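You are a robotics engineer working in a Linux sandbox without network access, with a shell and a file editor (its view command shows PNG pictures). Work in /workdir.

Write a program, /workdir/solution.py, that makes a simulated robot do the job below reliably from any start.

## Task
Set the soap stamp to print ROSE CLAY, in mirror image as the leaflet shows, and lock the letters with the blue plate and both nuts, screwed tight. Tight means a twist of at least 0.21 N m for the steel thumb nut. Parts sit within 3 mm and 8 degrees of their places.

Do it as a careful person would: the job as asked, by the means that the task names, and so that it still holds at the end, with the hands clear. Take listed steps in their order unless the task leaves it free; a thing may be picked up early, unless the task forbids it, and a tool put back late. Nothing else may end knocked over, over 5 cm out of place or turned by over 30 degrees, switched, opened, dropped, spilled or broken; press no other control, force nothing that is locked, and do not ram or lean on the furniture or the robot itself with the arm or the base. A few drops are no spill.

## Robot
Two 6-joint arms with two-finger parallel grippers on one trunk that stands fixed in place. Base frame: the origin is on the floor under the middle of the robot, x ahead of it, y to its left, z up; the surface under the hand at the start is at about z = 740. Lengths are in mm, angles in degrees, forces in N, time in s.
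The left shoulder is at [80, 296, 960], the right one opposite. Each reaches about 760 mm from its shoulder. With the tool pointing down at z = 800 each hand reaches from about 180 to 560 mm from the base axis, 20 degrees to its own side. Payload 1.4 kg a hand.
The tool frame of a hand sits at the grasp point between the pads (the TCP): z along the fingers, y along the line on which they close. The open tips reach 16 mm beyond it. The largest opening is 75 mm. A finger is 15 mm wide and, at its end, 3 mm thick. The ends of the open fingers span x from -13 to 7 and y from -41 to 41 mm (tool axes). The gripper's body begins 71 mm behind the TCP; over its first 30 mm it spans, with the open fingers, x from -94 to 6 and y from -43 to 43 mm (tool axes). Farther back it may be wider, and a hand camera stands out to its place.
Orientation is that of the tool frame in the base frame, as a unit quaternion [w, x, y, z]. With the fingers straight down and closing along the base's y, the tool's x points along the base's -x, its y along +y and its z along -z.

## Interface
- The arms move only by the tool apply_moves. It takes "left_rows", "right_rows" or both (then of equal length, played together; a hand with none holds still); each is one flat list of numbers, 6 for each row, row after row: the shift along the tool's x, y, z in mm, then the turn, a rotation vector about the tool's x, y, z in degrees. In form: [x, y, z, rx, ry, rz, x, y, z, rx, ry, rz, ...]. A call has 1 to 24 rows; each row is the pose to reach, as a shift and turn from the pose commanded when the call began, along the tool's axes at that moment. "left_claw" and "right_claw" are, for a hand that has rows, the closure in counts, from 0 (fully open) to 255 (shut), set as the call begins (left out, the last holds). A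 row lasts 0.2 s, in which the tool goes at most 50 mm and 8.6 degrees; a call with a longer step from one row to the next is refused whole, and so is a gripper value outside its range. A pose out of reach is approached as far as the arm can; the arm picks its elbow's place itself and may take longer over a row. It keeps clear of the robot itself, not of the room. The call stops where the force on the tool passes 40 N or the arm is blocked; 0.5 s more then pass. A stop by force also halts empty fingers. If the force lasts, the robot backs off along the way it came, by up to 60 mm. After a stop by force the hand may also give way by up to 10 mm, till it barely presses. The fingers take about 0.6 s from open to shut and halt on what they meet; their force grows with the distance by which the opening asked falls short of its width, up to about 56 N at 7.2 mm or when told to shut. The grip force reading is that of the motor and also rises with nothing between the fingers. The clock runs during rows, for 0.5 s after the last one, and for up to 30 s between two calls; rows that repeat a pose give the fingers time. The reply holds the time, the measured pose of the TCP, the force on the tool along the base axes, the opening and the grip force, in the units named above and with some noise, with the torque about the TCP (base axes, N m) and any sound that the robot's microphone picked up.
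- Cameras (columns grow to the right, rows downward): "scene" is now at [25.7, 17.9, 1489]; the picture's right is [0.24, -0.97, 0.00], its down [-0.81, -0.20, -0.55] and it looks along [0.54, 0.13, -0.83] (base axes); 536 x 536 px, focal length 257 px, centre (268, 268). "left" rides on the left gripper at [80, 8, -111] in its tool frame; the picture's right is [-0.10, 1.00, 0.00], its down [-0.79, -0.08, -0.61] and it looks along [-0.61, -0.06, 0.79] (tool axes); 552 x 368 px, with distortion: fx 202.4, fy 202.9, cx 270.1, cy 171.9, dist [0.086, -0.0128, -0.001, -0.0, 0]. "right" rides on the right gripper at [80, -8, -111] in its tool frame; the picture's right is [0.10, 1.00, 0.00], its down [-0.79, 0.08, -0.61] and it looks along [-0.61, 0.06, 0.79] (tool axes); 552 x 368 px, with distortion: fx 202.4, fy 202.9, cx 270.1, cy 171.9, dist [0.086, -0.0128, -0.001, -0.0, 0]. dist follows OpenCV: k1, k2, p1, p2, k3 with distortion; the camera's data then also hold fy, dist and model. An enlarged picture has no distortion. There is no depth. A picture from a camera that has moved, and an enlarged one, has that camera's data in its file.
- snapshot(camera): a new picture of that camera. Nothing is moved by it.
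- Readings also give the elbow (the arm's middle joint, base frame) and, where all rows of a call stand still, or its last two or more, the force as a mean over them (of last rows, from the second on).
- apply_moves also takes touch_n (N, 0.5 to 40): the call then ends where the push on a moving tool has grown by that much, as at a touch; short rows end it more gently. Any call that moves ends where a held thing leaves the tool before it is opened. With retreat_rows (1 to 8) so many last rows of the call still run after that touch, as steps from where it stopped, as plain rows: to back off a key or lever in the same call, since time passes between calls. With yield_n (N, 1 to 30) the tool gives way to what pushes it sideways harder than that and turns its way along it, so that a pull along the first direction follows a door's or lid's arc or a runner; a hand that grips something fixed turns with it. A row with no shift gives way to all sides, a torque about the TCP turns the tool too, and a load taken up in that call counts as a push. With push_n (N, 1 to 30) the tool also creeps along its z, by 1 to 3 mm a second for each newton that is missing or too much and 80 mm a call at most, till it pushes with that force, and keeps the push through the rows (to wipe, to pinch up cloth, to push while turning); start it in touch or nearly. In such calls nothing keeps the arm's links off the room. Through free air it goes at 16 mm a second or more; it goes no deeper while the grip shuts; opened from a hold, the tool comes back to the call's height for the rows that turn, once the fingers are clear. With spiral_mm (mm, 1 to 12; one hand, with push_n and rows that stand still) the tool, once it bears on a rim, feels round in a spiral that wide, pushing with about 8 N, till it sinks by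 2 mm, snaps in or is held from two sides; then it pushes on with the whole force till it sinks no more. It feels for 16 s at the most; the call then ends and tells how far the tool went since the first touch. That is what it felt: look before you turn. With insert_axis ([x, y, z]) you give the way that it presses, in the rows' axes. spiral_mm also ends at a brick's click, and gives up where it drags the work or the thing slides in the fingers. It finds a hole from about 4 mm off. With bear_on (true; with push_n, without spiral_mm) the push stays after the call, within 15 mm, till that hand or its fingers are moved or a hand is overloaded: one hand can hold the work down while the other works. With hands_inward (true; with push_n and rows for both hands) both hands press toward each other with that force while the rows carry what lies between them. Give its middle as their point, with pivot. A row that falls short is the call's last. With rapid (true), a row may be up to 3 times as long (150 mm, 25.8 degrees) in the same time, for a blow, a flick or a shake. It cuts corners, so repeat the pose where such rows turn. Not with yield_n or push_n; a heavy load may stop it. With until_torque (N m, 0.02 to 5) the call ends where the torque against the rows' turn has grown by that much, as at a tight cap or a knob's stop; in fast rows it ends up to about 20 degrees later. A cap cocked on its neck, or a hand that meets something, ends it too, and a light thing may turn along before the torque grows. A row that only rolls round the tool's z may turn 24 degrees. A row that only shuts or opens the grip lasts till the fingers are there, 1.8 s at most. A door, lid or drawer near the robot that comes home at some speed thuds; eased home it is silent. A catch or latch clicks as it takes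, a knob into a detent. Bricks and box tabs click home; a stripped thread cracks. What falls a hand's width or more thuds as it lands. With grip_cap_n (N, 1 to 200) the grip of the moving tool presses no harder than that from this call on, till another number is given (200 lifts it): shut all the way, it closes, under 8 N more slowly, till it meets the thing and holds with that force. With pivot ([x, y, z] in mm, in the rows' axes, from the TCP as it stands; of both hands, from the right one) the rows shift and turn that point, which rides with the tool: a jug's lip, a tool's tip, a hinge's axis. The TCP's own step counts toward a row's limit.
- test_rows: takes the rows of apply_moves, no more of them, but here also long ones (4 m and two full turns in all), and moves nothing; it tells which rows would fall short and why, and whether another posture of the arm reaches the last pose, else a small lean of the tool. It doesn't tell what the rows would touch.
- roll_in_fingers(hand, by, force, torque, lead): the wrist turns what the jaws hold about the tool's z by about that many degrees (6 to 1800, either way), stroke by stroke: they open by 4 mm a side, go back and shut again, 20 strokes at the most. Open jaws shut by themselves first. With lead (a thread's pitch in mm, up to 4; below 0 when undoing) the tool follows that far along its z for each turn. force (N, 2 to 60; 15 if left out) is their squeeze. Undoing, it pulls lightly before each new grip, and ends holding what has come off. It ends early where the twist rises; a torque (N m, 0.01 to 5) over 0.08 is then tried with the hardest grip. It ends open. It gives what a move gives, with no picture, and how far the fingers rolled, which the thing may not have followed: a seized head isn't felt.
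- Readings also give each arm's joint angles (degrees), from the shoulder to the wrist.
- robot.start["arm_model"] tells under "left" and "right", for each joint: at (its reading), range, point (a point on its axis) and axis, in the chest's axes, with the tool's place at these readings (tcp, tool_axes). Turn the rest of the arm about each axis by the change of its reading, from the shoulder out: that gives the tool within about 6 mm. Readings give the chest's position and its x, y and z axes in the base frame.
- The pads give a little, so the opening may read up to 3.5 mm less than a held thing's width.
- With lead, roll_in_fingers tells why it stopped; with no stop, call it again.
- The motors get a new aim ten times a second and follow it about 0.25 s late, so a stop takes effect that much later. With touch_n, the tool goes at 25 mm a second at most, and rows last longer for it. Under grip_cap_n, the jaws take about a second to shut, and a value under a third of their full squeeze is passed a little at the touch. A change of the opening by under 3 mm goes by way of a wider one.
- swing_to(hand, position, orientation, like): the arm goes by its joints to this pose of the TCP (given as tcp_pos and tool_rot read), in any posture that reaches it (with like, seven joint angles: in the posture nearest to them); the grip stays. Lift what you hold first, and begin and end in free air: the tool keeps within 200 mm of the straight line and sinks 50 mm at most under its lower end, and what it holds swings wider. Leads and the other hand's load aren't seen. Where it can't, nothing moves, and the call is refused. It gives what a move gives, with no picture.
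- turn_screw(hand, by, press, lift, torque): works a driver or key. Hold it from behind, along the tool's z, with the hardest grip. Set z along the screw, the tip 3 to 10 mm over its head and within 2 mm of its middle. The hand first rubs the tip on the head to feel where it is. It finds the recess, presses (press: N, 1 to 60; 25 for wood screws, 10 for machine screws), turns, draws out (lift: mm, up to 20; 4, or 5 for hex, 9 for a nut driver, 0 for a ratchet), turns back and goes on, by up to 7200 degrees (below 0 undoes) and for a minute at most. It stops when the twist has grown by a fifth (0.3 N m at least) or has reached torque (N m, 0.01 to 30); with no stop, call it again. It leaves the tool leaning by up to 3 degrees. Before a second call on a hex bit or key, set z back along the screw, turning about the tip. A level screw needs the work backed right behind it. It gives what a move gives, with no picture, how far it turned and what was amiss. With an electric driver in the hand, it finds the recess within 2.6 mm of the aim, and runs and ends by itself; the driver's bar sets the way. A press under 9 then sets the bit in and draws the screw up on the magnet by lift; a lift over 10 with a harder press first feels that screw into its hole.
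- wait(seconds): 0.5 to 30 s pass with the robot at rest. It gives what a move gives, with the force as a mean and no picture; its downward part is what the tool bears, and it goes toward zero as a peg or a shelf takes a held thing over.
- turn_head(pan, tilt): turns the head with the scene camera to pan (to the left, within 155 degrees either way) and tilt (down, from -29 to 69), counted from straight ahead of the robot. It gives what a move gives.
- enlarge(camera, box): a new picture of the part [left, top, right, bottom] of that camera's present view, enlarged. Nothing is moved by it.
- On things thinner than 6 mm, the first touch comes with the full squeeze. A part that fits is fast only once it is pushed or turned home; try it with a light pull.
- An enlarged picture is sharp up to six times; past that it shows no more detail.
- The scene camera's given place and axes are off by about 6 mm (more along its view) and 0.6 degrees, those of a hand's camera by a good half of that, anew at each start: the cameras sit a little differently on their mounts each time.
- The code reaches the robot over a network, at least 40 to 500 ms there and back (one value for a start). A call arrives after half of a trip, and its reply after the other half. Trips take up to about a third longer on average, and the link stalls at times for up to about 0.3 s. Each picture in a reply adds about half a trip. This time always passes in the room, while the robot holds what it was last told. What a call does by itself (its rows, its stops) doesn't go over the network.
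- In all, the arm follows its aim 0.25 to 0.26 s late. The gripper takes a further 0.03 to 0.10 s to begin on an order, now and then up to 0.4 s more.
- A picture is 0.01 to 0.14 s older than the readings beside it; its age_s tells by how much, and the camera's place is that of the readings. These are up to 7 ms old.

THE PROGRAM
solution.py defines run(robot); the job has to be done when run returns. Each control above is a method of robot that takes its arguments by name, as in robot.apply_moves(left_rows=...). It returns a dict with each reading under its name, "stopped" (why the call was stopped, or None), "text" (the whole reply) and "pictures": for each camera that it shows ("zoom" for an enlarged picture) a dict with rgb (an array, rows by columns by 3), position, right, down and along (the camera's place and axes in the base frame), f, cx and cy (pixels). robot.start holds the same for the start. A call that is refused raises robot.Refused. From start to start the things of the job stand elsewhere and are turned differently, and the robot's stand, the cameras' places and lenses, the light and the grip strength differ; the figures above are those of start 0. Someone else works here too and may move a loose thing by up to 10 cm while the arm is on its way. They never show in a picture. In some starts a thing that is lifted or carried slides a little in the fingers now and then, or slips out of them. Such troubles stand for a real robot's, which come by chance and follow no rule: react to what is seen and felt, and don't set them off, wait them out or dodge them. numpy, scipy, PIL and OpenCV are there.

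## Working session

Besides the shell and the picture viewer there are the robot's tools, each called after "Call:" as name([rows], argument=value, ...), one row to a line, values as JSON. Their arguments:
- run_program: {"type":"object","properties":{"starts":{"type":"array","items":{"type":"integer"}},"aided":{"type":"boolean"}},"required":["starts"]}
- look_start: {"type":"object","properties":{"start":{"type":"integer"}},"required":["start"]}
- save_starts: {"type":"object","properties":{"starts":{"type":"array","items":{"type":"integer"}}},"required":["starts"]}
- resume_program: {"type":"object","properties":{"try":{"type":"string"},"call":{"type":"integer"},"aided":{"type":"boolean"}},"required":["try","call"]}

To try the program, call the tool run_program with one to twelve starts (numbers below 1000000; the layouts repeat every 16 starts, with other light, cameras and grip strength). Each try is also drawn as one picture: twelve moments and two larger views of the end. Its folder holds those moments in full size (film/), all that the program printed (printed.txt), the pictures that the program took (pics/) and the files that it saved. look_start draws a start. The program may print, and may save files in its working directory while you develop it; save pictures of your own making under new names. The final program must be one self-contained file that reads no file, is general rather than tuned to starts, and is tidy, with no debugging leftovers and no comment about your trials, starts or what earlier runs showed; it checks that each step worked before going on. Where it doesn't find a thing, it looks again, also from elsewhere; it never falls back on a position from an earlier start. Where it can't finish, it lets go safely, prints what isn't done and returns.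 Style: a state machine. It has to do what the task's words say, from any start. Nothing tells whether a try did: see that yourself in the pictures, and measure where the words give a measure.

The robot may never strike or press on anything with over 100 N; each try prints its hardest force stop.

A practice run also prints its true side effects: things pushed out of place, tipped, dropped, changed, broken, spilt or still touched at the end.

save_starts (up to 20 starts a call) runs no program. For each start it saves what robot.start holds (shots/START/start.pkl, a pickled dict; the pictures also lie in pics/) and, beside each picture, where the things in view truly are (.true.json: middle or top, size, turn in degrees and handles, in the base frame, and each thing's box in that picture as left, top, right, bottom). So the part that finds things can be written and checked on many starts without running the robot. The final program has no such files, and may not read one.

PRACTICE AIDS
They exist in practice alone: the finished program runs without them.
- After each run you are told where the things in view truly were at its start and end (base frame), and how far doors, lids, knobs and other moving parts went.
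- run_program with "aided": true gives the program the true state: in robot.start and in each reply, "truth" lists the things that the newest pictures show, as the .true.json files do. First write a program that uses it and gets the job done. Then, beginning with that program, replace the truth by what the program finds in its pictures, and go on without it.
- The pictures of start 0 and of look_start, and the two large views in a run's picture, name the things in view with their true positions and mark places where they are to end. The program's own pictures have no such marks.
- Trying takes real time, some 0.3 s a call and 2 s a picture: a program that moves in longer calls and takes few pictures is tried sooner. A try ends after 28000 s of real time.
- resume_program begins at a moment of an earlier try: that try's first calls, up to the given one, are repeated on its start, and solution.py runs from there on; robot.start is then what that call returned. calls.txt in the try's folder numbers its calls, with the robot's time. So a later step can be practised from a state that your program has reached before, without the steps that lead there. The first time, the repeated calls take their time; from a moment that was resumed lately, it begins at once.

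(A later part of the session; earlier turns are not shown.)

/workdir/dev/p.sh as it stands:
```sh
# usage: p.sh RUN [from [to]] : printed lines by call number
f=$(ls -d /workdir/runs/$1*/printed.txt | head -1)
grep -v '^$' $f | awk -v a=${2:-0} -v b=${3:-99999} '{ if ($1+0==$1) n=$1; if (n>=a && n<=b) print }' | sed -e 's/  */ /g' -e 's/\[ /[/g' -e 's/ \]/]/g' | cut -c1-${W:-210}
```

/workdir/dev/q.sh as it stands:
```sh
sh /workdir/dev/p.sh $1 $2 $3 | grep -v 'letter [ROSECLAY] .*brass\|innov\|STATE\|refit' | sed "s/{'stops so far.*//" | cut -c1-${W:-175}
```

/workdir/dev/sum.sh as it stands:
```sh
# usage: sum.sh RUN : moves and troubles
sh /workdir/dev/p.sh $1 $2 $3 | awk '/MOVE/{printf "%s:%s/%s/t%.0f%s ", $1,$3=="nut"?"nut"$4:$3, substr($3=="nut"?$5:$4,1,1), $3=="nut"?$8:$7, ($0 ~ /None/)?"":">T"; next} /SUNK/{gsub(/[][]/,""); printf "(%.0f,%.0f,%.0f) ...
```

```bash
cd /workdir && cat src/e_find.py src/g_stock.py; ls runs | tail -20
```

```text
# ---------------------------------------------------------------- letters

def bow(x, y, half_x, half_y, start, end):
    a = np.radians(np.linspace(start, end, 14))
    return list(zip(x + half_x * np.cos(a), y + half_y * np.sin(a)))


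STEM = [(3.7, -4.6), (3.7, 4.6)]
STROKES = {  # as they look from above: mirrored
    'R': [STEM + bow(-1.2, 2.3, 2.5, 2.3, 90, 270) + [(3.7, 0)], [(0, 0), (-3.6, -4.6)]],
    'O': [bow(0, 0, 3.7, 4.6, 0, 180) + bow(0, 0, 3.7, 4.6, 180, 360)],
    'S': [bow(0, 2.3, 3.7, 2.3, 150, -90) + bow(0, -2.3, 3.7, 2.3, 90, 330)],
    'E': [[(-3.5, -4.6)] + STEM + [(-3.5, 4.6)], [(3.7, 0), (-2, 0)]],
    'C': [bow(0, 0, 3.7, 4.6, -138, 138)],
    'L': [[(-3.5, -4.6)] + STEM],
    'A': [[(-3.7, -4.6), (0, 4.6), (3.7, -4.6)], [(-2.4, -1.5), (2.4, -1.5)]],
    'Y': [[(-3.7, 4.6), (0, 0), (3.7, 4.6)], [(0, 0), (0, -4.6)]],
    'K': [STEM, [(3.7, -.8), (-3.5, 4.6)], [(1.3, 1), (-3.5, -4.6)]],
    'T': [[(-3.7, 4.6), (3.7, 4.6)], [(0, 4.6), (0, -4.6)]]}


def read_letter(view, T, slack=1):
    """How well each letter, at each quarter turn, matches the top of a block within the slack of this pose."""
    scale, level = 4, (BLOCK_TOP + LETTER_TOP) / 2
    x, y = np.meshgrid(*[np.arange(-(6 + slack) * scale, (6 + slack) * scale + 1) / scale] * 2)
    seen = view.sample(view.project(carry(T, np.dstack([x, y, 0 * x + level])))).mean(2)
    seen = np.minimum(seen, np.percentile(seen[np.maximum(abs(x), abs(y)) <= 6], 85))
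    sight = (inv(T) @ view.camera)[:3, 3] - level * Z
    smear, blur = 0.85 * sight[:2] / max(sight[2], 0.4 * norm(sight)), max(0.8, 0.8 * scale * norm(sight) / view.f)
    scores = {}
    for (letter, strokes), quarter in itertools.product(STROKES.items(), range(4)):
        drawn = np.zeros((49, 49), np.float32)
        for stroke, side in itertools.product(strokes, (-1, 0, 1)):
            points = np.array(stroke) @ turn(Z, 90 * quarter)[:2, :2].T + side * smear
            cv2.polylines(drawn, [(16 * (points * scale + 24)).round().astype(np.int32)], False, 1, 8, shift=4)
        drawn = cv2.GaussianBlur(drawn, (0, 0), blur)
        scores[letter, quarter] = float(cv2.matchTemplate(seen, drawn, cv2.TM_CCOEFF_NORMED).max())
    return scores


def shows_letter(view, T, letter, slack=1, least=0.6):
    """Whether this letter, the right way round, is on top of a block at this pose."""
    scores = read_letter(view, T, slack)
    say('   letter', letter, scores[letter, 0], max(scores, key=scores.get), max(scores.values()), 'brass')  # DEV
    return scores[letter, 0] > max(least, max(scores.values()) - 0.07)


def pale_strokes(view, T, letter):
    """Whether the letter's strokes have the colour of type, and not that of the holder."""
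    strokes = [np.linspace(stroke[:-1], stroke[1:], 4).reshape(-1, 2) for stroke in STROKES[letter]]
    r, g, b = view.sample(view.project(carry(T, [(*point, LETTER_TOP) for point in np.vstack(strokes)]))).mean(0)
    return r > b and g > 0.25


# ---------------------------------------------------------------- the table as a whole

AREA = np.array([[190.0, -450.0], [770.0, 620.0]])
FLAT = [8, 8, .3, .2, .2, 15]


def in_area(place):
    return bool(((place[:2] > AREA[0]) & (place[:2] < AREA[1])).all())


def overview(link):
    """One sharp picture of the table, put together from enlarged parts of the scene camera's view."""
    link('turn_head', pan=4, tilt=58)
    wide = link('snapshot', camera='scene')['pictures']['scene']
    f, low, size = 1400.0, np.array([-0.70, -0.26]), (1876, 924)

    def spread(picture, image):
        zoom = f / picture['f']
        offset = -low * f - 0.5 - zoom * (np.array([picture['cx'], picture['cy']]) - 0.5)
        return cv2.warpAffine(np.float32(image), np.c_[zoom * np.eye(2), offset], size)

    whole = spread(wide, wide['rgb'])
    for v, u in itertools.product((-0.07, 0.21), (-0.51, -0.19, 0.13, 0.45)):
        box = np.array([u - .19, v - .19, u + .19, v + .19]) * wide['f'] + [wide['cx'], wide['cy']] * 2
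        tile = link('enlarge', camera='scene', box=[int(b) for b in box.round()])['pictures']['zoom']
        rgb, share = spread(tile, tile['rgb']), np.zeros(tile['rgb'].shape[:2], np.float32)
        share[20:-20, 20:-20] = 1
        share = spread(tile, cv2.blur(share, (31, 31)))[..., None]
        inside = share[..., 0] > 0.99
        whole += share * (rgb * np.median((whole[inside][::9] + 1) / (rgb[inside][::9] + 1), 0) - whole)
    view = View(dict(rgb=whole, f=f, cx=-low[0] * f, cy=-low[1] * f), camera_pose(wide), 1.0)
    table = np.array([(x, y, TABLE) for x in range(280, 660, 10) for y in range(-300, 500, 10)])
    view.rgb /= np.median(view.sample(view.project(table)), 0)
    return view


def footprint(view, pixels, z):
    """The middle, length and heading of the smallest rectangle round these pixels, laid on this level."""
    middle, sides, angle = cv2.minAreaRect(np.float32(view.on_level(pixels, z)[:, :2]))
    return np.array(middle), max(sides), angle if sides[0] >= sides[1] else angle + 90


def best_fit(view, shape, guesses, reach, spread, keep=2):
    """Search from these guesses, as far as the reach (pixels), and fit; the best fit."""
    view = view.around(np.vstack([carry(T, shape.at) for T in guesses]), reach + 25)
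    found = search_edges(view, shape, guesses, reach, blur=max(1.0, min(3.0, reach / 20)))
    fits = [fit_edges([view], shape, T, spread, prior=resting(view, T, guess)) for _, T, guess in found[:keep]]
    return max(fits, key=lambda fit: fit.support, default=Fit(guesses[0], 0.0, 0, np.zeros((6, 6))))


def resting(view, T, like):
    """The pose moved along the line of sight until it is as high as the other one."""
    sight = T[:3, 3] - view.camera[:3, 3]
    return shift(*(sight * (like[2, 3] - T[2, 3]) / min(sight[2], -1.0))) @ T


def find_holder(view, guesses):
    guesses = [[T] for T in guesses]
    for pixels in blobs(view.coloured(RED), 150)[:6]:
        middle, length, heading = footprint(view, pixels, TABLE + HOLDER_TOP + 2)
        if 20 < length < 80 and in_area(middle):
            guesses += [[flat(*middle, TABLE, heading + half) @ shift(y=35)] for half in (0, 180)]
    fits = [best_fit(view, SHAPES[kind], g, 40, [8, 8, 10, .6, .6, 5]) for g in guesses for kind in ('holder', 'covered')]
    return max(fits, key=lambda fit: fit.support, default=None)


def find_plate(view, H):
    fits = []
    for pixels in blobs(view.coloured(BLUE), 2000)[:4]:
        middle, length, heading = footprint(view, pixels, TABLE + REST_TOP + PLATE_TOP)
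        if length > 120 and in_area(middle):
            guesses = [flat(*middle, TABLE + REST_TOP, heading + d) for d in (-4, 0, 4)]
            if norm(middle - H[:2, 3]) < 15:
                view, guesses = view.copy(), guesses + [H @ shift(z=HOLDER_TOP)]
                for x in (STUD_X, -STUD_X):
                    view.hide(carry(H, corners((x - 13, -13, HOLDER_TOP), (x + 13, 13, HOLDER_TOP + 26))))
            fits.append(best_fit(view, SHAPES['plate'], guesses, 30, [8, 8, 20, 3, 3, 5], keep=4))
    return max(fits, key=lambda fit: fit.support, default=None)


def find_blocks(view):
    """The poses of the blocks that stand on the table, with their letters' scores; they are then hidden."""
    found = []
    for _ in range(3):
        for pixels in blobs(view.coloured(BRASS), 200):
            middle = view.on_level(pixels, TABLE + 11).mean(0)
            if not in_area(middle) or len(pixels) > 9000:
                continue
            guesses = [flat(*middle[:2], TABLE, yaw) for yaw in range(0, 180, 15)]
            fit = best_fit(view, SHAPES['block'], guesses, 12 + len(pixels) / 100, FLAT, keep=3)
            scores = read_letter(view, fit.T)
            if fit.support > 0.45 and max(scores.values()) > 0.6:
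                found.append((levelled(fit.T, TABLE), scores))
                view.hide(carry(fit.T, corners((-9, -10, 0), (9, 10, LETTER_TOP))))
    return found


def find_nuts(view, level):
    """Fits of what looks like a nut that lies flat on this level, the best first."""
    x, y = np.meshgrid(*(np.arange(*ends) for ends in AREA.T), indexing='ij')
    at = view.project(np.dstack([x, y, 0 * x + level + NUT_TOP]))
    plan = np.log(cv2.GaussianBlur(view.sample(at), (0, 0), 0.8) + 0.1)
    slopes, free = np.gradient(plan, axis=(0, 1)), view.shows(at)
    rings = np.zeros((2,) + x.shape, np.float32)
    for a in np.radians(np.arange(0, 360, 15)):
        across = free * norm(slopes[0] * np.cos(a) + slopes[1] * np.sin(a))
        for ring, radius in zip(rings, (13.7, 4.4)):
            ring += np.roll(across / (across + 0.12), [-round(radius * np.cos(a)), -round(radius * np.sin(a))], (0, 1))
    score, fits = rings.prod(0), []
    for _ in range(8):
        i, j = np.unravel_index(score.argmax(), score.shape)
        fit = fit_edges([view], SHAPES['nut'], shift(x[i, j], y[i, j], level), [3, 3, .3, .2, .2, .01], reaches=(3, 2, 2))
        fits += [(score[i, j] * fit.support, fit)] if fit.support > 0.82 and fit.count > 30 else []
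        score[np.hypot(x - x[i, j], y - y[i, j]) < 20] = 0
    return [fit for _, fit in sorted(fits, key=lambda f: -f[0])]


def find_strays(view, kind, supports):
    """Fits of the blocks or nuts that lie anyhow, on the table or on one of the supports; the best first."""
    found = []
    for pixels in blobs(view.coloured(BRASS) if kind == 'block' else view.unlike_ground(), 250)[:12]:
        level = max([TABLE] + [part.top for part in supports if part.covers(view.on_level(pixels, part.top + 8).mean(0))])
        middle = view.on_level(pixels, level + 9).mean(0)
        if in_area(middle) and len(pixels) < 7000:
            postures = FALLEN[kind][:3] + [np.eye(4)] * (kind == 'block')
            fits = [best_fit(view, SHAPES['fallen ' + kind], [flat(*middle[:2], level, yaw) @ posture for yaw in range(0, 360, 15)],
                             16, [3, 3, 3, 6, 6, 6], keep=4) for posture in postures]
            say('   stray', kind, middle, [fit.support for fit in fits])  # DEV
            found += [max(fits, key=lambda fit: fit.support)]
    return sorted((fit for fit in found if fit.support > 0.55), key=lambda fit: -fit.support)


# ---------------------------------------------------------------- taking stock

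WORDS, SPARE_LETTERS, NUTS = 'ROSECLAY', 'KT', ('nut 1', 'nut 2')


def cover_up(view, part, grow=3):
    for solid in part.solids:
        view.hide(solid, grow)


def name_blocks(found, letters):
    """Give each block that was found the letter that suits the whole set best."""
    table = np.array([[max(scores[letter, q] for q in range(4)) for letter in letters] for _, scores in found])
    for i, k in zip(*linear_sum_assignment(-table.reshape(len(found), len(letters)))):
        (T, scores), letter = found[i], letters[k]
        if table[i, k] > max(0.6, max(scores.values()) - 0.12):
            yield Part(letter, 'block', T @ turn(Z, 90 * max(range(4), key=lambda q: scores[letter, q])))


def seated_nut(view, H, seat):
    """The pose of the nut on this stud, if there is one."""
    fits = [fit_edges([view], SHAPES['nut'], H @ seat @ shift(z=z), [.7, .7, 4, .2, .2, .01], reaches=(4, 3, 2, 2))
            for z in (0, 4, 8)]
    fit = max(fits, key=lambda fit: fit.support)
    face = view.project(carry(fit.T, [(9 * np.cos(a), 9 * np.sin(a), NUT_TOP) for a in np.arange(0, 6.2, .4)]))
    blue = view.sample(face, view.coloured(BLUE).astype(np.float32)).mean()
    say('   stud', seat[0, 3], fit.support, blue, twist(inv(H @ seat) @ fit.T)[:3])  # DEV
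    return fit.T if fit.support > 0.6 and blue < 0.3 else None


def plate_height(view, H):
    """How far the plate lies above the holder."""
    plate = fit_edges([view], SHAPES['plate'], H @ shift(z=HOLDER_TOP + 1), [1, 1, 3, .5, .5, .5], reaches=(4, 3, 2, 2))
    rim = fit_edges([view], SHAPES['rim'], H, [1, 1, 3, .2, .2, .2], reaches=(4, 3, 2, 2))
    say('   rim', rim.support, rim.count, twist(inv(H) @ rim.T), 'plate', plate.support, twist(inv(H) @ plate.T))  # DEV
    return (inv(rim.T) @ plate.T)[2, 3] - HOLDER_TOP


def plate_and_rest(view, H, before):
    fit = find_plate(view, H)
    if fit is None or fit.support < 0.45:
        return []
    plate, off = Part('plate', 'plate', fit.T), inv(H) @ resting(view, fit.T, shift(z=TABLE + HOLDER_TOP))
    say('   plate', fit.support, twist(inv(H) @ fit.T), twist(off))  # DEV
    if norm(off[:2, 3]) < 3 and abs(wrap(yaw_of(off), 180)) < 3 and tilt_of(off) < 4 and plate.top < TABLE + 39:
        return [Part('plate', 'plate', H @ seats(plate)[0], seats(plate)[0])]
    if tilt_of(fit.T) > 3 or plate.top > TABLE + 30 or norm(off[:2, 3]) < 50:
        return [plate]
    by_rest = 'rest' not in before or norm(before['rest'].place[:2] - fit.T[:2, 3]) < 25
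    level = TABLE + REST_TOP * (by_rest and fit.T[2, 3] > TABLE + 3)
    plate.T = levelled(resting(view, fit.T, shift(z=level)), level)
    return [plate, Part('rest', 'rest', levelled(plate.T, TABLE))] if level > TABLE else [plate]


def pocketed(view, H):
    """The blocks that stand in pockets. Only those in their own, the right way round, have a seat."""
    for letter in WORDS:
        seat = seats(Part(letter, 'block', H))[0]
        scores = read_letter(view, H @ seat, 2)
        (other, quarter), best = max(scores.items(), key=lambda item: item[1])
        turned = H @ seat @ turn(Z, 90 * quarter)
        if scores[letter, 0] > max(0.6, best - 0.07) and pale_strokes(view, H @ seat, letter):
            yield Part(letter, 'block', H @ seat, seat)
        elif best > 0.8 and quarter % 2 == 0 and pale_strokes(view, turned, other):
            yield Part(other, 'block', turned)


def loose_parts(view, known, held):
    """The blocks and nuts that the picture shows besides the known parts and the held one."""
    def wanted(names):
        return [name for name in names if name != held and name not in known and name not in found]

    def note(new):
        for part in list(new):
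            found[part.name] = part
            cover_up(view, part)
            cover_up(bare, part)

    found, view, bare = {}, view.copy(), view.copy()
    supports = [part for part in known.values() if part.kind in ('holder', 'plate')]
    for part in known.values():
        cover_up(bare, part)
        if part not in supports:
            cover_up(view, part)
    note(name_blocks(find_blocks(bare.copy()), wanted(WORDS + SPARE_LETTERS)))
    if wanted(NUTS):
        note(Part(name, 'nut', levelled(fit.T, TABLE)) for name, fit in zip(wanted(NUTS), find_nuts(bare, TABLE)))
    if wanted(WORDS):
        strays = [fit.T for fit in find_strays(view, 'block', supports)]
        note(name_blocks([(T, read_letter(view, T)) for T in strays if tilt_of(T) < 25], wanted(WORDS + SPARE_LETTERS)))
        note(Part(name, 'block', T) for name, T in zip(wanted(WORDS + SPARE_LETTERS), [T for T in strays if tilt_of(T) >= 25]))
    for support in supports:
        fits = [fit for fit in find_nuts(view, support.top) if support.covers(fit.T[:3, 3])] if wanted(NUTS) else []
        note(Part(name, 'nut', fit.T) for name, fit in zip(wanted(NUTS), fits))
    if wanted(NUTS):
        note(Part(name, 'nut', fit.T) for name, fit in zip(wanted(NUTS), find_strays(bare, 'nut', [])))
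    return found


def take_stock(view, before, held):
    """All the parts that the picture shows, by name, but for the one that is held. What the plate hides or
    the nuts lock, and the spare letters if they are not seen, are taken to be where they were."""
    fit = find_holder(view, [before['holder'].T] if 'holder' in before else [])
    if fit is None or fit.support < 0.45:
        return {}
    view.camera = shift(z=TABLE - fit.T[2, 3]) @ view.camera
    H = levelled(fit.T, TABLE)
    parts = {'holder': Part('holder', 'holder', H), **{name: before[name] for name in ('rest',) if name in before}}

    def keep(kinds):
        parts.update({name: Part(name, part.kind, H @ part.seat, part.seat) for name, part in before.items()
                      if part.kind in kinds and part.seat is not None})

    if any(part.kind == 'nut' and part.seat is not None for part in before.values()):
        keep(['plate'])
    elif held != 'plate':
        parts.update({part.name: part for part in plate_and_rest(view, H, before)})
    parts.update({part.name: part for part in sorted(pocketed(view, H), key=lambda part: part.seat is not None)
                  if part.name != held})
    plate = parts.get('plate')
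    if plate is not None and plate.top > TABLE + 24 and any(plate.covers(carry(H, (*at, 0)), 20) for at in POCKETS.values()):
        keep(['block'])
    if plate is not None and plate.seat is not None:
        found = [(seated_nut(view, H, seat), seat) for seat in seats(Part('nut', 'nut', H))]
        parts.update({name: Part(name, 'nut', T, seat) for name, (T, seat) in
                      zip([name for name in NUTS if name != held], [pair for pair in found if pair[0] is not None])})
    parts.update(loose_parts(view, parts, held))
    return {**{name: before[name] for name in SPARE_LETTERS if name in before}, **parts}
023_start17
023_start18
023_start19
023_start20
023_start22
023_start23
023_start24
023_start25
023_start27
023_start28
023_start29
023_start31
024_start7
025_start7
026_start33
026_start37
026_start39
026_start40
026_start45
026_start46
```

```bash
cd /workdir && cat dev/drops.py; for s in 33 37 39 40 45 46; do echo "== $s"; sh dev/sum.sh 026_start$s | cut -c1-900 | head -30; done
```

```text
MOST_TROUBLES=30
_deliver=Job.deliver; DROPPED=set()
def deliver(self):
    rng=np.random.default_rng(int(abs(self.part.place[0])*1000)); name=self.part.name; arm=self.arm
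    if name not in DROPPED and name in ('R','S','C','Y','plate','nut 1','nut 2'):
        DROPPED.add(name)
        goal=self.H[:3,3] if self.move.spot is None else self.move.spot[:3,3]
        share=rng.choice([0,.3,.6,.9])*(name!='plate' or .6)
        T=shift(*((goal-arm.tool[:3,3])*(share,share,0)))@arm.tool
        if joint_room(arm.side,T)>3: arm.travel(T,TRAVEL_HEIGHT)
        arm.play([arm.aim]*3,75); say('DROP',name,share)
        raise Trouble('dropped on purpose')
    return _deliver(self)
Job.deliver=deliver
== 33
2:SURVEY 20:R/l/t40>T 
   !! deliver: dropped on purpose
31:SURVEY 42:O/l/t20 (-0,-1,-1) 55:S/l/t20 
   !! deliver: dropped on purpose
62:SURVEY 73:R/r/t-46>T 77:R/r/t-50>T 88:SURVEY 99:S/l/t20 (0,-0,-1) 113:E/l/t10 
   !! set_letter: stopped in row 16 (left hand): the held thing left the tool; the commanded pose is now the measure
121:SURVEY 132:E/l/t-86>T 142:SURVEY 153:R/l/t-44>T 157:R/l/t-47>T 
   !! pick: the jaws have missed R
163:SURVEY 174:R/l/t-45>T 188:SURVEY 199:E/l/t20 (0,1,-1) 212:C/l/t20 
   !! deliver: dropped on purpose
221:SURVEY 232:R/l/t-47>T 243:SURVEY 254:C/l/t20 (-0,1,-0) 268:L/l/t40>T 279:L/l/t20 (-0,1,-1) 293:A/l/t20 (-0,0,-1) 307:Y/l/t30 
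   !! deliver: dropped on purpose
314:SURVEY 325:Y/l/t20 (-1,-0,-1) 
   !! decide: no way found to move R
340:SURVEY 
   !! decide: no way found to move R
351:SURVEY 
   !! decide: no way found to move R
361:SURVEY 
   !! decide: no way found to move R
371:SURVEY 
   !! decide: no way found to move R
381:SURVEY 
   !! decide: no way found to move R
391:SURVEY 
   !! decide: no way found to move R
401:SURVEY 
   !! decide: no way found to move R
411:SURVEY 
   !! decide: no way found to move R
== 37
2:SURVEY 20:R/l/t30 
   !! deliver: dropped on purpose
32:SURVEY 43:R/l/t-47>T 54:SURVEY 65:R/l/t30 (-4,0,1) 79:O/l/t30 (2,0,-0) 93:S/l/t20 
   !! deliver: dropped on purpose
100:SURVEY 111:S/r/t20 (0,0,-1) 126:E/l/t30 (-1,-2,-2) 141:C/l/t30 
   !! pick: the jaws have missed C
148:SURVEY 159:C/l/t-137>T 
   !! pick: C is not where it was
166:SURVEY 177:C/l/t-136>T 
   !! pick: C is not where it was
191:SURVEY 202:C/l/t-138>T 
   !! pick: C is not where it was
212:SURVEY 223:C/l/t-136>T 
   !! pick: C is not where it was
233:SURVEY 244:C/l/t151>T 248:C/l/t-142>T 258:C/l/t150>T 265:C/l/t146>T 
   !! pick: the hand does not get down to C
272:SURVEY 283:C/l/t-138>T 
   !! pick: C is not where it was
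296:SURVEY 307:C/l/t149>T 311:C/l/t150>T 
   !! pick: the hand does not get down to C
318:SURVEY 
   !! decide: no way found to move C
329:SURVEY 
   !! decide: no way found to move C
339:SURVEY 
   !! decide: no way found to move C
349:SURVEY 
   !! decide: no way found to move C
359:SURVEY 
   !! not seen: C
== 39
2:SURVEY 20:R/l/t40>T 
   !! deliver: dropped on purpose
32:SURVEY 43:R/l/t20 (0,1,0) 57:O/r/t20 (-1,1,1) 73:S/r/t48>T 
   !! deliver: dropped on purpose
80:SURVEY 91:S/l/t-49>T 102:SURVEY 113:S/l/t20 (0,-1,-0) 127:E/l/t20 (1,1,1) 140:C/l/t10 
   !! deliver: dropped on purpose
147:SURVEY 158:C/l/t116>T 168:SURVEY 179:C/l/t71>T 181:C/l/t66>T 190:C/l/t80>T 196:SURVEY 207:C/l/t68>T 221:SURVEY 232:C/l/t20 (1,1,-1) 246:L/r/t30>T 259:L/l/t20 (-1,1,-1) 273:A/l/t20 (-0,1,-0) 286:Y/l/t30>T 
   !! deliver: dropped on purpose
293:SURVEY 304:Y/r/t30 (-1,-0,-1) 317:SURVEY 328:plate/r/t10 
   !! deliver: dropped on purpose
335:SURVEY 346:plate/l/t0 (-0,1,2) 366:nut1/l/t10 
   !! deliver: dropped on purpose
373:SURVEY 
   !! decide: no way found to move plate
384:SURVEY 
   !! decide: no way found to move plate
394:SURVEY 404:nut1/l/t10 (1,2,5) 419:TIGHTEN 452:nut2/l/t10 
   !! deliver: dropped on purpose
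459:SURVEY 470:nut2/l/t10 (0,2,6) 486:TIGHTEN 522:TIGHTEN 
== 40
2:SURVEY 20:R/l/t56>T 28:R/l/t48>T 
   !! deliver: dropped on purpose
35:SURVEY 46:R/l/t30 
   !! set_letter: R is not in the jaws
54:SURVEY 
   !! not seen: R
65:SURVEY 77:O/l/t30 (-1,2,-2) 91:S/r/t30 
   !! deliver: dropped on purpose
105:SURVEY 
   !! not seen: S
116:SURVEY 
   !! not seen: S
140:R/r/t-45>T 145:R/r/t-50>T 156:SURVEY 
   !! not seen: R
167:SURVEY 
   !! not seen: R
191:S/r/t20 (-0,2,0) 205:E/l/t30>T 218:E/r/t20 (-3,1,1) 232:C/l/t20>T 
   !! deliver: dropped on purpose
241:SURVEY 
   !! not seen: C
252:SURVEY 
   !! not seen: C
276:R/l/t-46>T 288:SURVEY 
   !! not seen: R
299:SURVEY 
   !! not seen: R
323:R/r/t-146>T 328:C/r/t20 (0,1,-1) 341:L/r/t20 (-1,1,0) 354:A/l/t20>T 367:A/r/t20 (1,2,-2) 381:Y/l/t30>T 
   !! deliver: dropped on purpose
391:SURVEY 402:Y/l/t20>T 414:Y/r/t20 (1,1,-2) 
   !! decide: no way found to move R
== 45
2:SURVEY 20:R/l/t20>T 
   !! pick: holder is not where it was
25:SURVEY 36:R/l/t20>T 
   !! pick: holder is not where it was
41:SURVEY 52:R/l/t20>T 
   !! pick: holder is not where it was
57:SURVEY 68:R/l/t20>T 
   !! pick: holder is not where it was
73:SURVEY 84:R/l/t20>T 
   !! pick: holder is not where it was
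89:SURVEY 100:R/l/t20>T 
   !! pick: holder is not where it was
105:SURVEY 116:R/l/t20>T 
   !! pick: holder is not where it was
121:SURVEY 132:R/l/t20>T 
   !! pick: holder is not where it was
137:SURVEY 148:R/l/t20>T 
   !! pick: holder is not where it was
153:SURVEY 164:R/l/t20>T 
   !! pick: holder is not where it was
169:SURVEY 180:R/l/t20>T 
   !! pick: holder is not where it was
185:SURVEY 196:R/l/t20>T 
   !! pick: holder is not where it was
201:SURVEY 
   !! decide: no way found to move R
212:SURVEY 
   !! decide: no way found to move R
222:SURVEY 
   !! decide: no way found to move R
== 46
2:SURVEY 20:DRAG 22:DRAG 32:SURVEY 43:R/l/t20 
   !! deliver: dropped on purpose
54:SURVEY 65:R/l/t-138>T 
   !! decide: no way found to move R
70:SURVEY 81:R/l/t-138>T 
   !! decide: no way found to move R
86:SURVEY 97:R/r/t-142>T 
   !! decide: no way found to move R
102:SURVEY 113:R/r/t-142>T 
   !! decide: no way found to move R
118:SURVEY 129:R/r/t-142>T 
   !! decide: no way found to move R
134:SURVEY 145:R/l/t-139>T 
   !! decide: no way found to move R
150:SURVEY 
   !! decide: no way found to move R
161:SURVEY 
   !! decide: no way found to move R
171:SURVEY 
   !! decide: no way found to move R
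181:SURVEY 
   !! decide: no way found to move R
191:SURVEY 
   !! decide: no way found to move R
201:SURVEY 
   !! decide: no way found to move R
211:SURVEY 
   !! decide: no way found to move R
221:SURVEY 
   !! decide: no way found to move R
```

```bash
cd /workdir && cat src/b_vision.py; cat dev/devhead.py dev/devtail.py dev/rp.py
```

```text
# ---------------------------------------------------------------- edge models

DARK, BRASS, RED, BLUE, ANY = range(5)
CONTRAST = np.array([[-.33, -.34, -.33], [1, 0, -1], [1, -1, 0], [-.8, 0, .8], [0, 0, 0]], np.float32)


class Shape:
    """Points on the edges of a part, each with the edge's direction, the way into the surface that it
    bounds, that surface's colour against what lies beyond, and the faces that must or must not be seen."""

    def __init__(self):
        self.rows = []

    def line(self, a, b, inward, colour, seen=Z, unseen=(0, 0, 0), pitch=3.0, trim=0.8, weight=1.0, tag=0):
        a, b = np.array(a, float), np.array(b, float)
        length, along = norm(b - a), unit(b - a)
        count = max(1, int(round((length - 2 * trim) / pitch)))
        step = (length - 2 * trim) / count
        for i in range(count):
            self.rows.append(np.r_[a + along * (trim + step * (i + .5)), along * step, inward, seen, unseen,
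                                   colour, weight, tag])

    def frame(self, centre, half_x, half_y, side, colour, **more):
        for sign in (1, -1):
            for out, along, reach, half in ((X, Y, half_x, half_y), (Y, X, half_y, half_x)):
                middle = np.array(centre, float) + sign * reach * out
                self.line(middle - half * along, middle + half * along, -side * sign * out, colour, **more)

    def ring(self, centre, radius, side, colour, count, **more):
        for a in np.arange(count) * 2 * np.pi / count:
            out, along = np.array([np.cos(a), np.sin(a), 0]), np.array([-np.sin(a), np.cos(a), 0])
            middle, half = np.array(centre, float) + radius * out, min(np.pi / count, .15) * radius
            self.line(middle - half * along, middle + half * along, -side * out, colour, trim=0, pitch=99, **more)

    def done(self):
        rows = np.array(self.rows)
        self.at, self.along, self.inward, self.seen, self.unseen = (rows[:, i:i + 3] for i in range(0, 15, 3))
        self.colour, self.weight, self.tag = rows[:, 15].astype(int), rows[:, 16], rows[:, 17].astype(int)
        return self


# ---------------------------------------------------------------- pictures

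class View:
    """A picture without distortion, in colours that make the table grey, with its camera's pose."""

    def __init__(self, picture, camera, white):
        self.rgb = np.asarray(picture['rgb'], np.float32) / white
        self.f, self.centre = picture['f'], np.array([picture['cx'], picture['cy']]) - 0.5
        self.camera = camera
        self.size = np.array(self.rgb.shape[1::-1])
        self.free = np.ones(self.rgb.shape[:2], np.uint8)

    def crop(self, low, high):
        low, high = np.clip(low, 0, self.size - 8).astype(int), np.clip(high, 8, self.size).astype(int)
        part, box = copy.copy(self), np.s_[low[1]:max(high[1], low[1] + 8), low[0]:max(high[0], low[0] + 8)]
        part.rgb, part.free, part.centre = self.rgb[box], self.free[box].copy(), self.centre - low
        part.size = np.array(part.free.shape[::-1])
        return part

    def copy(self):
        return self.crop((0, 0), self.size)

    def around(self, points, margin):
        at = self.project(points)
        return self.crop(at.min(0) - margin, at.max(0) + margin)

    def coloured(self, colour):
        """The mask of the pixels that have this colour."""
        r, g, b = cv2.GaussianBlur(self.rgb, (0, 0), 1.0).transpose(2, 0, 1) + 0.04
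        red = r > 2.2 * g
        return ({BRASS: (r > 2.0 * b) & (g > 1.5 * b) & ~red, RED: red, BLUE: (b > 2.6 * r) & (b > 1.3 * g)}[colour]
                & (self.free > 0)).astype(np.uint8)

    def unlike_ground(self):
        """The mask of the pixels that differ from what is commonest round them."""
        rgb = cv2.GaussianBlur(self.rgb, (0, 0), 1.5)
        ground = cv2.medianBlur((100 * rgb).clip(0, 255).astype(np.uint8), 141) / 100
        change = np.log((rgb + 0.05) / (ground + 0.05))
        mask = (np.hypot(change.mean(2), 3 * (change[..., 0] - change[..., 2])) > 0.25) & (self.free > 0)
        return cv2.morphologyEx(mask.astype(np.uint8), cv2.MORPH_CLOSE, np.ones((7, 7), np.uint8))

    def pixels(self, points):
        """Pixels of points given in the camera's frame."""
        return self.f * points[..., :2] / np.maximum(points[..., 2:], 1.0) + self.centre

    def project(self, points):
        return self.pixels(carry(inv(self.camera), points))

    def on_level(self, pixels, z):
        rays = np.concatenate([(pixels - self.centre) / self.f, np.ones(np.shape(pixels)[:-1] + (1,))], -1)
        rays = rays @ self.camera[:3, :3].T
        return self.camera[:3, 3] + rays * (z - self.camera[2, 3]) / np.minimum(rays[..., 2:], -1e-3)

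    def paint(self, mask, points, value, grow=0):
        hull = cv2.convexHull(np.clip(self.project(points), -5000, 5000).round().astype(np.int32))
        cv2.fillConvexPoly(mask, hull, value)
        if grow:
            cv2.polylines(mask, [hull], True, value, 2 * grow + 1)

    def hide(self, points, grow=2):
        """Leave out what the hull of these points covers."""
        self.paint(self.free, points, 0, grow)

    def shows(self, pixels, margin=3):
        inside = ((pixels > margin) & (pixels < self.size - 1 - margin)).all(-1)
        at = np.clip(pixels, 0, self.size - 1).round().astype(int)
        return inside & (self.free[at[..., 1], at[..., 0]] > 0)

    def sample(self, pixels, image=None):
        image = self.rgb if image is None else image
        points = np.asarray(pixels, np.float32).reshape(-1, 2)
        padded = np.vstack([points, np.zeros((-len(points) % 1024, 2), np.float32)]).reshape(-1, 1024, 2)
        got = cv2.remap(image, padded, None, cv2.INTER_LINEAR, borderMode=cv2.BORDER_REPLICATE)
        return got.reshape(-1, *image.shape[2:])[:len(points)].reshape(pixels.shape[:-1] + image.shape[2:])


def visible_edges(view, shape, T):
    """Indices, pixels, image directions and inward image normals of the edge points that the view shows."""
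    C = inv(view.camera) @ T
    sight = unit(inv(C)[:3, 3] - shape.at)
    points = carry(C, shape.at)
    at = view.pixels(points)
    index = np.flatnonzero(((shape.seen * sight).sum(1) > 0.03) & ((shape.unseen * sight).sum(1) <= 0)
                           & view.shows(at))
    at, points = at[index], points[index]
    along = view.pixels(points + shape.along[index] @ C[:3, :3].T) - at
    normal = unit(along[:, ::-1] * [-1, 1])
    inward = view.pixels(points + 0.1 * shape.inward[index] @ C[:3, :3].T) - at
    return index, at, along, normal * np.where((inward * normal).sum(1) < 0, -1, 1)[:, None]


def edge_strength(change, level, colour):
    """How well a change of colour across an edge, at this brightness, agrees with the expected one."""
    signed = np.einsum('n...c,nc->n...', change, CONTRAST[colour])
    unsigned = np.hypot(change.mean(-1), 1.5 * (change[..., 0] - change[..., 2]))
    either = (colour == ANY).reshape((-1,) + (1,) * (signed.ndim - 1))
    return np.where(either, unsigned, signed) / (level + 0.12)


def find_edges(view, at, along, normal, colour, reach):
    """Offset along the normal (pixels) and strength of the best edge near each point."""
    step = max(0.5, reach / 12)
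    offsets = np.arange(-int(reach / step) - 4, int(reach / step) + 5) * step
    spots = (at[:, None, None] + offsets[None, :, None, None] * normal[:, None, None]
             + np.linspace(-.45, .45, 7)[None, None, :, None] * along[:, None, None])
    profile = view.sample(spots).mean(2)
    change = (profile[:, 4:] + profile[:, 3:-1] - profile[:, 1:-3] - profile[:, :-4]) / 2
    offsets = offsets[2:-2]
    strength = edge_strength(change, profile.mean((1, 2))[:, None], colour)
    peak = (strength[:, 1:-1] >= strength[:, :-2]) & (strength[:, 1:-1] >= strength[:, 2:])
    best = 1 + (peak * np.sqrt(strength[:, 1:-1].clip(0)) * np.exp(-.5 * (offsets[1:-1] / reach) ** 2)).argmax(1)
    before, top, after = (strength[np.arange(len(at)), best + i] for i in (-1, 0, 1))
    nudge = (0.5 * (after - before) / np.maximum(2 * top - before - after, 1e-6)).clip(-1, 1)
    return offsets[best] + nudge * step, np.where((top >= before) & (top >= after), top, 0).clip(0)


class Fit:
    def __init__(self, T, support, count, information):
        self.T, self.support, self.count, self.information = T, support, count, information


def fit_edges(views, shape, start, spread, prior=None, reaches=(10, 6, 4, 2.5, 2, 2)):
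    """The pose that lays the shape's edges on those of the pictures. The spread (mm and degrees in the
    part's own axes) tells how far it may lie from the prior pose."""
    T, prior, stiffness = start, start if prior is None else prior, np.diag(1 / np.square(spread))
    support, count, information = 0.0, 0, np.zeros((6, 6))
    for reach in reaches:
        slopes, offsets, weights, notes = [], [], [], []
        for view in views:
            index, at, along, normal = visible_edges(view, shape, T)
            if len(index) == 0:
                continue
            offset, strength = find_edges(view, at, along, normal, shape.colour[index], reach)
            moved = [view.project(carry(T @ untwist(d), shape.at[index])) - at for d in 0.01 * np.eye(6)]
            slopes.append(np.stack([(m * normal).sum(1) * 100 for m in moved], 1))
            offsets.append(offset)
            weights.append(np.c_[shape.weight[index], strength ** 2 / (strength ** 2 + 0.04 ** 2)])
            notes.append((view, index, at, normal, offset, strength))  # DEV
        if not slopes:
            return Fit(start, 0.0, 0, information)
        J, offset, (importance, clarity) = np.vstack(slopes), np.concatenate(offsets), np.vstack(weights).T
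        apart, step = twist(inv(T) @ prior), np.zeros(6)
        for width in np.geomspace(reach, max(0.6, reach / 4), 5):
            w = importance * clarity / (1 + ((offset - J @ step) / width) ** 2) ** 2
            information = J.T @ (J * w[:, None]) / (width + 0.6) ** 2
            step = np.linalg.solve(information + stiffness, J.T @ (w * offset) / (width + 0.6) ** 2 + stiffness @ apart)
        T = T @ untwist(step)
        support = np.average(clarity * (np.abs(offset - J @ step) < 1.5), weights=importance)
        count = len(offset)
    fit = Fit(T, support, count, information)
    fit.notes = notes  # DEV
    return fit


def search_edges(view, shape, guesses, reach, blur=2.0):
    """Slide the shape's outline over the picture from each guess; the poses found, the best first."""
    smooth = cv2.GaussianBlur(view.rgb, (0, 0), blur)
    level = cv2.GaussianBlur(view.rgb.mean(2), (0, 0), 2 * blur)
    slope = np.dstack([cv2.Sobel(smooth, cv2.CV_32F, *d, scale=blur * 2.5 / 8) for d in ((1, 0), (0, 1))])
    slope *= (view.free / (level + 0.12))[..., None]
    steps = np.arange(-int(reach / blur), int(reach / blur) + 1) * blur
    slides = np.stack(np.meshgrid(steps, steps), -1).reshape(-1, 2)
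    slides = slides[norm(slides) <= reach + 1e-6]
    everywhere = copy.copy(view)
    everywhere.free = np.ones_like(view.free)
    found = []
    for T in guesses:
        index, at, _, normal = visible_edges(everywhere, shape, T)
        if len(index) < 8:
            continue
        keep = np.linspace(0, len(index) - 1, min(len(index), 120)).astype(int)
        index, at, normal = index[keep], at[keep], normal[keep].astype(np.float32)
        spots = (at[:, None] + slides[None]).round().astype(int)
        both = slope[spots[..., 1].clip(0, view.size[1] - 1), spots[..., 0].clip(0, view.size[0] - 1)]
        change = both[..., :3] * normal[:, None, :1] + both[..., 3:] * normal[:, None, 1:]
        strength = edge_strength(change, 0.88, shape.colour[index])
        score = np.average(strength / (np.abs(strength) + 0.15), 0, shape.weight[index])
        C = inv(view.camera) @ T
        C[:2, 3] += slides[score.argmax()] * C[2, 3] / view.f
        found.append((score.max(), view.camera @ C, T))
    return sorted(found, key=lambda f: -f[0])


def blobs(mask, smallest):
    """The pixels of each connected piece of a mask, the largest first."""
    count, labels, stats, _ = cv2.connectedComponentsWithStats(mask)
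    pieces = []
    for i in sorted(range(1, count), key=lambda i: -stats[i, 4]):
        left, top, width, height, area = stats[i]
        if area >= smallest:
            pieces.append(np.argwhere(labels[top:top + height, left:left + width] == i)[:, ::-1] + (left, top))
    return pieces
import pickle, traceback, time as _time
LOG=[]; START=[]
np.set_printoptions(precision=2,suppress=True,linewidth=250)
def say(*a): print(len(LOG),*[round(float(x),2) if isinstance(x,(float,np.floating)) else x for x in a])
def trace(arm,r):
    k=LOG[-1][1]; h=arm.name
    e=arm.reading; opt={a:b for a,b in k.items() if 'rows' not in a}
    extra={a:b for a,b in r.items() if a not in arm.link.robot.start and 'stopped' not in a and a not in ('truth',) and 'mean force' not in a and 'joints allow' not in a}
    say(f"  {r['clock']:.1f}s {h[0]} n{len(k.get(h+'_rows',[]))//6}",opt,arm.tool[:3,3].round(1),'err',(e[:3,3]-arm.aim[:3,3]).round(1),twist(e@inv(arm.aim))[3:].round(1),'F',np.round(r.get(h+'_mean force',r[h+'_ft_force']),1),'op',r[h+'_opening'],(r['stopped'] or '')[:90],str(extra or '')[:160])
def dump():
    for _,_,r in LOG+[(0,0,START[0])]:
        for p in r.get('pictures',{}).values():
            if 'rgb' in p: p['jpg']=cv2.imencode('.jpg',np.ascontiguousarray(p.pop('rgb')),[cv2.IMWRITE_JPEG_QUALITY,97,cv2.IMWRITE_JPEG_SAMPLING_FACTOR,cv2.IMWRITE_JPEG_SAMPLING_FACTOR_444])[1].tobytes()
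    pickle.dump(LOG,open('log.pkl','wb')); pickle.dump(SNAPS,open('snaps.pkl','wb')); pickle.dump(START[0],open('start.pkl','wb')); print('\n'*3000)

def hover_note(job):
    part=job.part; t=truth_of(part.name,(job.arm.tool@job.hold)[:3,3]); th=truth_of('holder',job.H[:3,3])
    B=inv(job.H)@job.arm.tool@job.hold; mid=(0,0,{'block':15.5,'plate':3,'nut':9}[part.kind]); c=carry(B,mid)
    s=f"est-plan {(c-carry(job.way.steps[0].pose,mid)).round(1)}"
    if t is None or th is None: return s
    e=carry(inv(flat(*th['centre'][:2],740,th['yaw'])),t['centre'])-c
    return s+f" true-est {e.round(1)} tilt {tilt_of(B):.0f}/{t['tilt']}"
SNAPS=[]
def snap(job,state):
    P=lambda p:None if p is None else (p.name,p.kind,p.T,p.seat)
    SNAPS.append(dict(call=len(LOG),state=state.__name__,parts=[P(p) for p in job.parts.values()],part=P(job.part),hold=job.hold,arm=job.arm and job.arm.name,
        setbacks=[(a.name,T) for a,T in job.setbacks],tight=set(job.tight),
        arms=[dict(name=a.name,side=a.side,lens=a.lens,mount=a.mount,white=a.white,aim=a.aim,errors=dict(vars(a.errors))) for a in job.arms]))

def truth_of(part_name,place):
    n={'holder':'stamp holder','plate':'keeper plate','rest':'plate rest'}.get(part_name) or ('steel thumb nut' if 'nut' in part_name else f'letter {part_name.lower()} block')
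    for _,_,r in LOG[::-1][:12]:
        ts=[t for t in r.get('truth',[]) if t['name']==n]
        if ts: return min(ts,key=lambda t:norm(np.array(t['centre'][:2])-place[:2]))
def true_note(job,part,T):
    t=truth_of(part.name,T[:3,3])
    return '' if t is None else f"true{(T[:2,3]-t['centre'][:2]).round(0)}{wrap(yaw_of(T)-t['yaw'],180):.0f}"
def stock_note(job,found):
    return ' '.join(f"{n}{'*' if p.seat is not None else ''}({p.place[0]:.0f},{p.place[1]:.0f},{p.place[2]:.0f},{yaw_of(p.T):.0f}"+(f",t{tilt_of(p.T):.0f}" if tilt_of(p.T)>1 else '')+')' for n,p in found.items())
_run=run
def run(robot):
    try: _run(robot)
    except Exception: traceback.print_exc(file=__import__('sys').stdout)
    finally: dump()
import sys; sys.path.insert(0,'/workdir/dev')
from h import *
import h as _h, pickle
for n in ('hover_note','true_note','snap'): setattr(_h,n,lambda *a:'')
stock_note=_h.stock_note=lambda job,found:' '.join(f"{n}{'*' if p.seat is not None else ''}({p.place[0]:.0f},{p.place[1]:.0f},{p.place[2]:.0f},{yaw_of(p.T):.0f}"+(f",t{tilt_of(p.T):.0f}" if tilt_of(p.T)>1 else '')+')' for n,p in found.items())
def ov(L,end):
    return overview(replay(L,max(i for i in range(1,end+1) if L[i-1][0]=='turn_head')))
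class FakeLink:
    def __init__(s,L,i): s.L,s.i,s.readings=L,i,state(L,i+1)
    def __call__(s,c,**k):
        assert s.L[s.i][0]==c,(s.i,c,s.L[s.i][0]); s.i+=1; r=s.L[s.i-1][2]
        if 'clock' in r: s.readings=r
        return {**r,'pictures':{n:pic(s.L,s.i) for n in r.get('pictures',{})}}
def restore(run,call,st=None):
    L=load(run); S=[s for s in pickle.load(open(glob.glob(f'/workdir/runs/{run}*/snaps.pkl')[0],'rb')) if s['call']<=call and st in (None,s['state'])][-1]
    job=Job.__new__(Job); job.link=FakeLink(L,S['call']); job.arms=[]
    for d in S['arms']:
        a=Arm.__new__(Arm); vars(a).update(d); a.errors=Errors(a.side); vars(a.errors).update(d['errors']); a.link=job.link; a.adrift=False; a.parked_at=None; a.fingers_found=True; job.arms.append(a)
    N={a.name:a for a in job.arms}; job.parts={p[0]:Part(*p) for p in S['parts']}; job.part=S['part'] and job.parts.get(S['part'][0],Part(*S['part']))
    job.arm=N.get(S['arm']); job.hold=S['hold']; job.setbacks=[(N[n],T) for n,T in S['setbacks']]; job.tight=S['tight']; job.snug=set(); job.attempts=collections.Counter(); job.surveyed=True; job.vain_looks=0
    print('restored',S['call'],S['state']); return job
```

```bash
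cd /workdir && W=220 sh dev/q.sh 026_start45 0 42; cat dev/lm.py; cat dev/h.py; python3 dev/lm.py 026_start45 2 700 13 14 22 23
```

```text
3 1.5s l n2 {'left_claw': 0} [249.9 479.8 962.1] err [-0.1 -0.2 2.1] [0.3 -0.2 0.2] F [0.1 -0.3 0.4] op 75.1 
4 anchor False [0.2 -0.2 -0.2 -0. 0.11 0.]
5 3.6s l n3 {} [250.1 479.8 961.3] err [0.1 -0.2 1.3] [0.5 -0.3 0.1] F [0.5 -0.2 1.5] op 75.1 
6 fingers left [4.91 -0.34 -1.18 -0.01 0. 0.01] 1.0
7 6.7s r n10 {'right_claw': 0} [248.7 -481.4 958.7] err [-1.3 -1.4 -1.3] [-0.2 0.5 -0.1] F [0.3 0.2 -0.6] op 75.1 
8 anchor False [0.1 -0.2 0. 0.11 -0. 0.]
9 8.8s r n3 {} [249.1 -480.7 958.7] err [-0.9 -0.7 -1.3] [-0.1 0.2 -0.1] F [1.2 -0.9 -0.2] op 75.1 
10 fingers right [-0.3 -0.09 -5.3 0.01 -0. -0.] 0.99
20 plate 0.99 [-231.33 -147.01 17.11 0.6 0.11 -73.36] [-226.96 -146.36 23. 0.6 0.11 -73.36]
20 SURVEY holder(317,-109,740,171) plate(569,1,756,98) rest(569,1,740,98) K(466,336,740,-89) T(596,335,740,-88) L(535,238,740,65) Y(710,342,740,57) E(604,266,740,147) A(560,368,740,-144) O(642,63,740,28) C(489,110,740,-1
20 MOVE R left 2.7 tilt 20.0 [311.54 20. 740. 0. 0. 0.]
21 20.8s l n20 {} [309.4 -98.6 867.8] err [0.8 -2.7 2.8] [-0.4 -0.1 -0.1] F [0.1 -0. 1.4] op 75.1 
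22 sight holder 45 0.35 209 [-4.16 -12.33 -5.37 -3.28 -4.91 -0.07]
24 sight holder 45 0.35 209 [-4.18 -12.29 -5.22 -3.15 -4.88 -0.05]
pick: holder is not where it was
25 25.4s l n6 {'left_claw': 0} [309.3 -98.5 867.7] err [0.7 -2.6 2.7] [-0.4 0. -0.1] F [0. -0. 0.9] op 75.1 
26 29.9s l n19 {'left_claw': 0} [253.9 483.9 961.] err [3.9 3.9 1.] [0.5 -0.2 0.] F [1.9 -0.7 0.7] op 75.1 
36 plate 0.99 [-231.32 -147.08 17.06 0.59 0.03 -73.28] [-226.91 -146.42 23. 0.59 0.03 -73.28]
36 SURVEY K(466,336,740,-90) T(596,335,740,-88) holder(317,-109,740,171) rest(569,1,740,98) plate(569,1,756,98) L(535,238,740,64) Y(710,342,740,57) E(604,266,740,147) A(561,368,740,-144) O(642,63,740,27) C(489,110,740,-1
36 MOVE R left 2.7 tilt 20.0 [311.54 20. 740. 0. 0. 0.]
37 41.4s l n20 {} [309.6 -97.8 868.6] err [1. -1.9 3.6] [-0.3 -0. -0.1] F [0.2 -0. 1.5] op 75.1 
38 sight holder 45 0.34 210 [-3.73 -12.05 -5.43 -3.15 -4.91 -0.1]
40 sight holder 45 0.35 211 [-3.69 -12.23 -5.43 -3.5 -4.97 -0.14]
pick: holder is not where it was
41 46.0s l n6 {'left_claw': 0} [309.6 -97.7 868.4] err [1. -1.8 3.4] [-0.3 -0. -0.1] F [0. 0.4 0.8] op 75.1 
42 50.5s l n19 {'left_claw': 0} [248.6 481.8 959.8] err [-1.4 1.8 -0.2] [0.1 0.1 0.3] F [-0.1 -1.1 -0.7] op 75.1 
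import sys,pickle,glob,numpy as np
from PIL import Image, ImageDraw
def load(run):
    return pickle.load(open(glob.glob(f'/workdir/runs/{run}*/log.pkl')[0],'rb'))
def pic(L,i):
    import cv2
    p=list(L[i-1][2]['pictures'].values())[0]
    return p if 'rgb' in p else {**p,'rgb':cv2.imdecode(np.frombuffer(p['jpg'],np.uint8),1)}
def mont(ims,names,out='/tmp/a.png',cols=3,w=None):
    ims=[Image.fromarray(np.asarray(i).astype(np.uint8)).convert('RGB') for i in ims]
    if w: ims=[i.resize((w,int(i.height*w/i.width)),Image.LANCZOS) for i in ims]
    W=max(i.width for i in ims);H=max(i.height for i in ims)
    cols=min(cols,len(ims));rows=(len(ims)+cols-1)//cols
    M=Image.new('RGB',(W*cols,H*rows))
    for k,i in enumerate(ims):
        ImageDraw.Draw(i).text((2,2),str(names[k]),fill=(255,0,255))
        M.paste(i,((k%cols)*W,(k//cols)*H))
    M.save(out)
if __name__=='__main__':
    L=load(sys.argv[1]); idx=[int(x) for x in sys.argv[4:]]
    mont([pic(L,i)['rgb'] for i in idx],idx,cols=int(sys.argv[2]),w=int(sys.argv[3]) or None)
import sys,glob,os
sys.path.insert(0,'/workdir/dev')
from lm import *
LOG=[];START=[]
def say(*a): print(*[round(float(x),2) if isinstance(x,(float,np.floating)) else np.round(x,2) if isinstance(x,list) else x for x in a])
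def trace(*a): pass
for f in sorted(glob.glob('/workdir/src/[a-y]_*.py')): exec(compile(open(f).read(),f,'exec'))
np.set_printoptions(precision=2,suppress=True,linewidth=200)
def camT(p): 
    M=np.c_[p['right'],p['down'],p['along']]; u,_,v=np.linalg.svd(M); return pose(p['position'],u@v)
def mkview(p,white=(130,120,95)): return View(p,camT(p),np.array(white,np.float32))
def draw(p,view,fit,k=2,crop=None,shape=None):
    im=cv2.resize(np.ascontiguousarray(p['rgb']),None,fx=k,fy=k,interpolation=cv2.INTER_CUBIC)
    im=(255*(im/255.)**.75).astype(np.uint8); im[cv2.resize(view.free,None,fx=k,fy=k)==0]//=2
    pts=[]
    for v,index,at,normal,offset,strength in fit.notes:
        if v is not view: continue
        for a,n,o,s in zip(at,normal,offset,strength):
            c=(0,255,0) if abs(o)<1.5 and s>.04 else (255,0,255)
            cv2.circle(im,tuple(((a+.5)*k*16-8).astype(int)),16,c,-1,cv2.LINE_AA,4); pts.append(a*k)
    if crop and pts:
        pts=np.array(pts); lo=np.maximum(pts.min(0)-crop,0).astype(int); hi=(pts.max(0)+crop).astype(int); im=im[lo[1]:hi[1],lo[0]:hi[0]]
    return im
def truth(L,i,name):
    for j in range(i-1,-1,-1):
        for t in L[j][2].get('truth',[]):
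            if t['name']==name: return t
def state(L,i):
    for j in range(i-1,-1,-1):
        if 'clock' in L[j][2]: return L[j][2]
def toolT(r,h):
    q=r[h+'_tool_rot']; return pose(r[h+'_tcp_pos'],Rotation.from_quat([*q[1:],q[0]]).as_matrix())
def resid(fits,shape):
    out={}
    for f in fits:
        for v,index,at,normal,offset,strength in f.notes:
            mm=((v.project(carry(f.T,shape.at[index]+shape.inward[index]))-v.project(carry(f.T,shape.at[index])))*normal).sum(1)
            for t,o,s,m in zip(shape.tag[index],offset,strength,mm):
                if s>.03 and m>.3: out.setdefault(t,[]).append(o/m)
    return {int(t):(round(float(np.median(v)),2),round(float(np.std(v)),2),len(v)) for t,v in sorted(out.items())}

def replay(L,i0):
    it=iter(range(i0,len(L)+1))
    def link(c,**k):
        if c=='turn_head' : return {}
        while True:
            i=next(it)
            if L[i-1][0]==c: break
        r=L[i-1][2]
        return {**r,'pictures':{n:pic(L,i) for n in r.get('pictures',{})}}
    return link
import json
LAY={int(k):v for k,v in json.load(open('/workdir/dev/layouts.json')).items()}Traceback (most recent call last):
  File "/workdir/dev/lm.py", line 21, in <module>
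    mont([pic(L,i)['rgb'] for i in idx],idx,cols=int(sys.argv[2]),w=int(sys.argv[3]) or None)
          ~~~^^^^^
  File "/workdir/dev/lm.py", line 7, in pic
    p=list(L[i-1][2]['pictures'].values())[0]
      ~~~~~~~~~~~~~~~~~~~~~~~~~~~~~~~~~~~~^^^
IndexError: list index out of range
```

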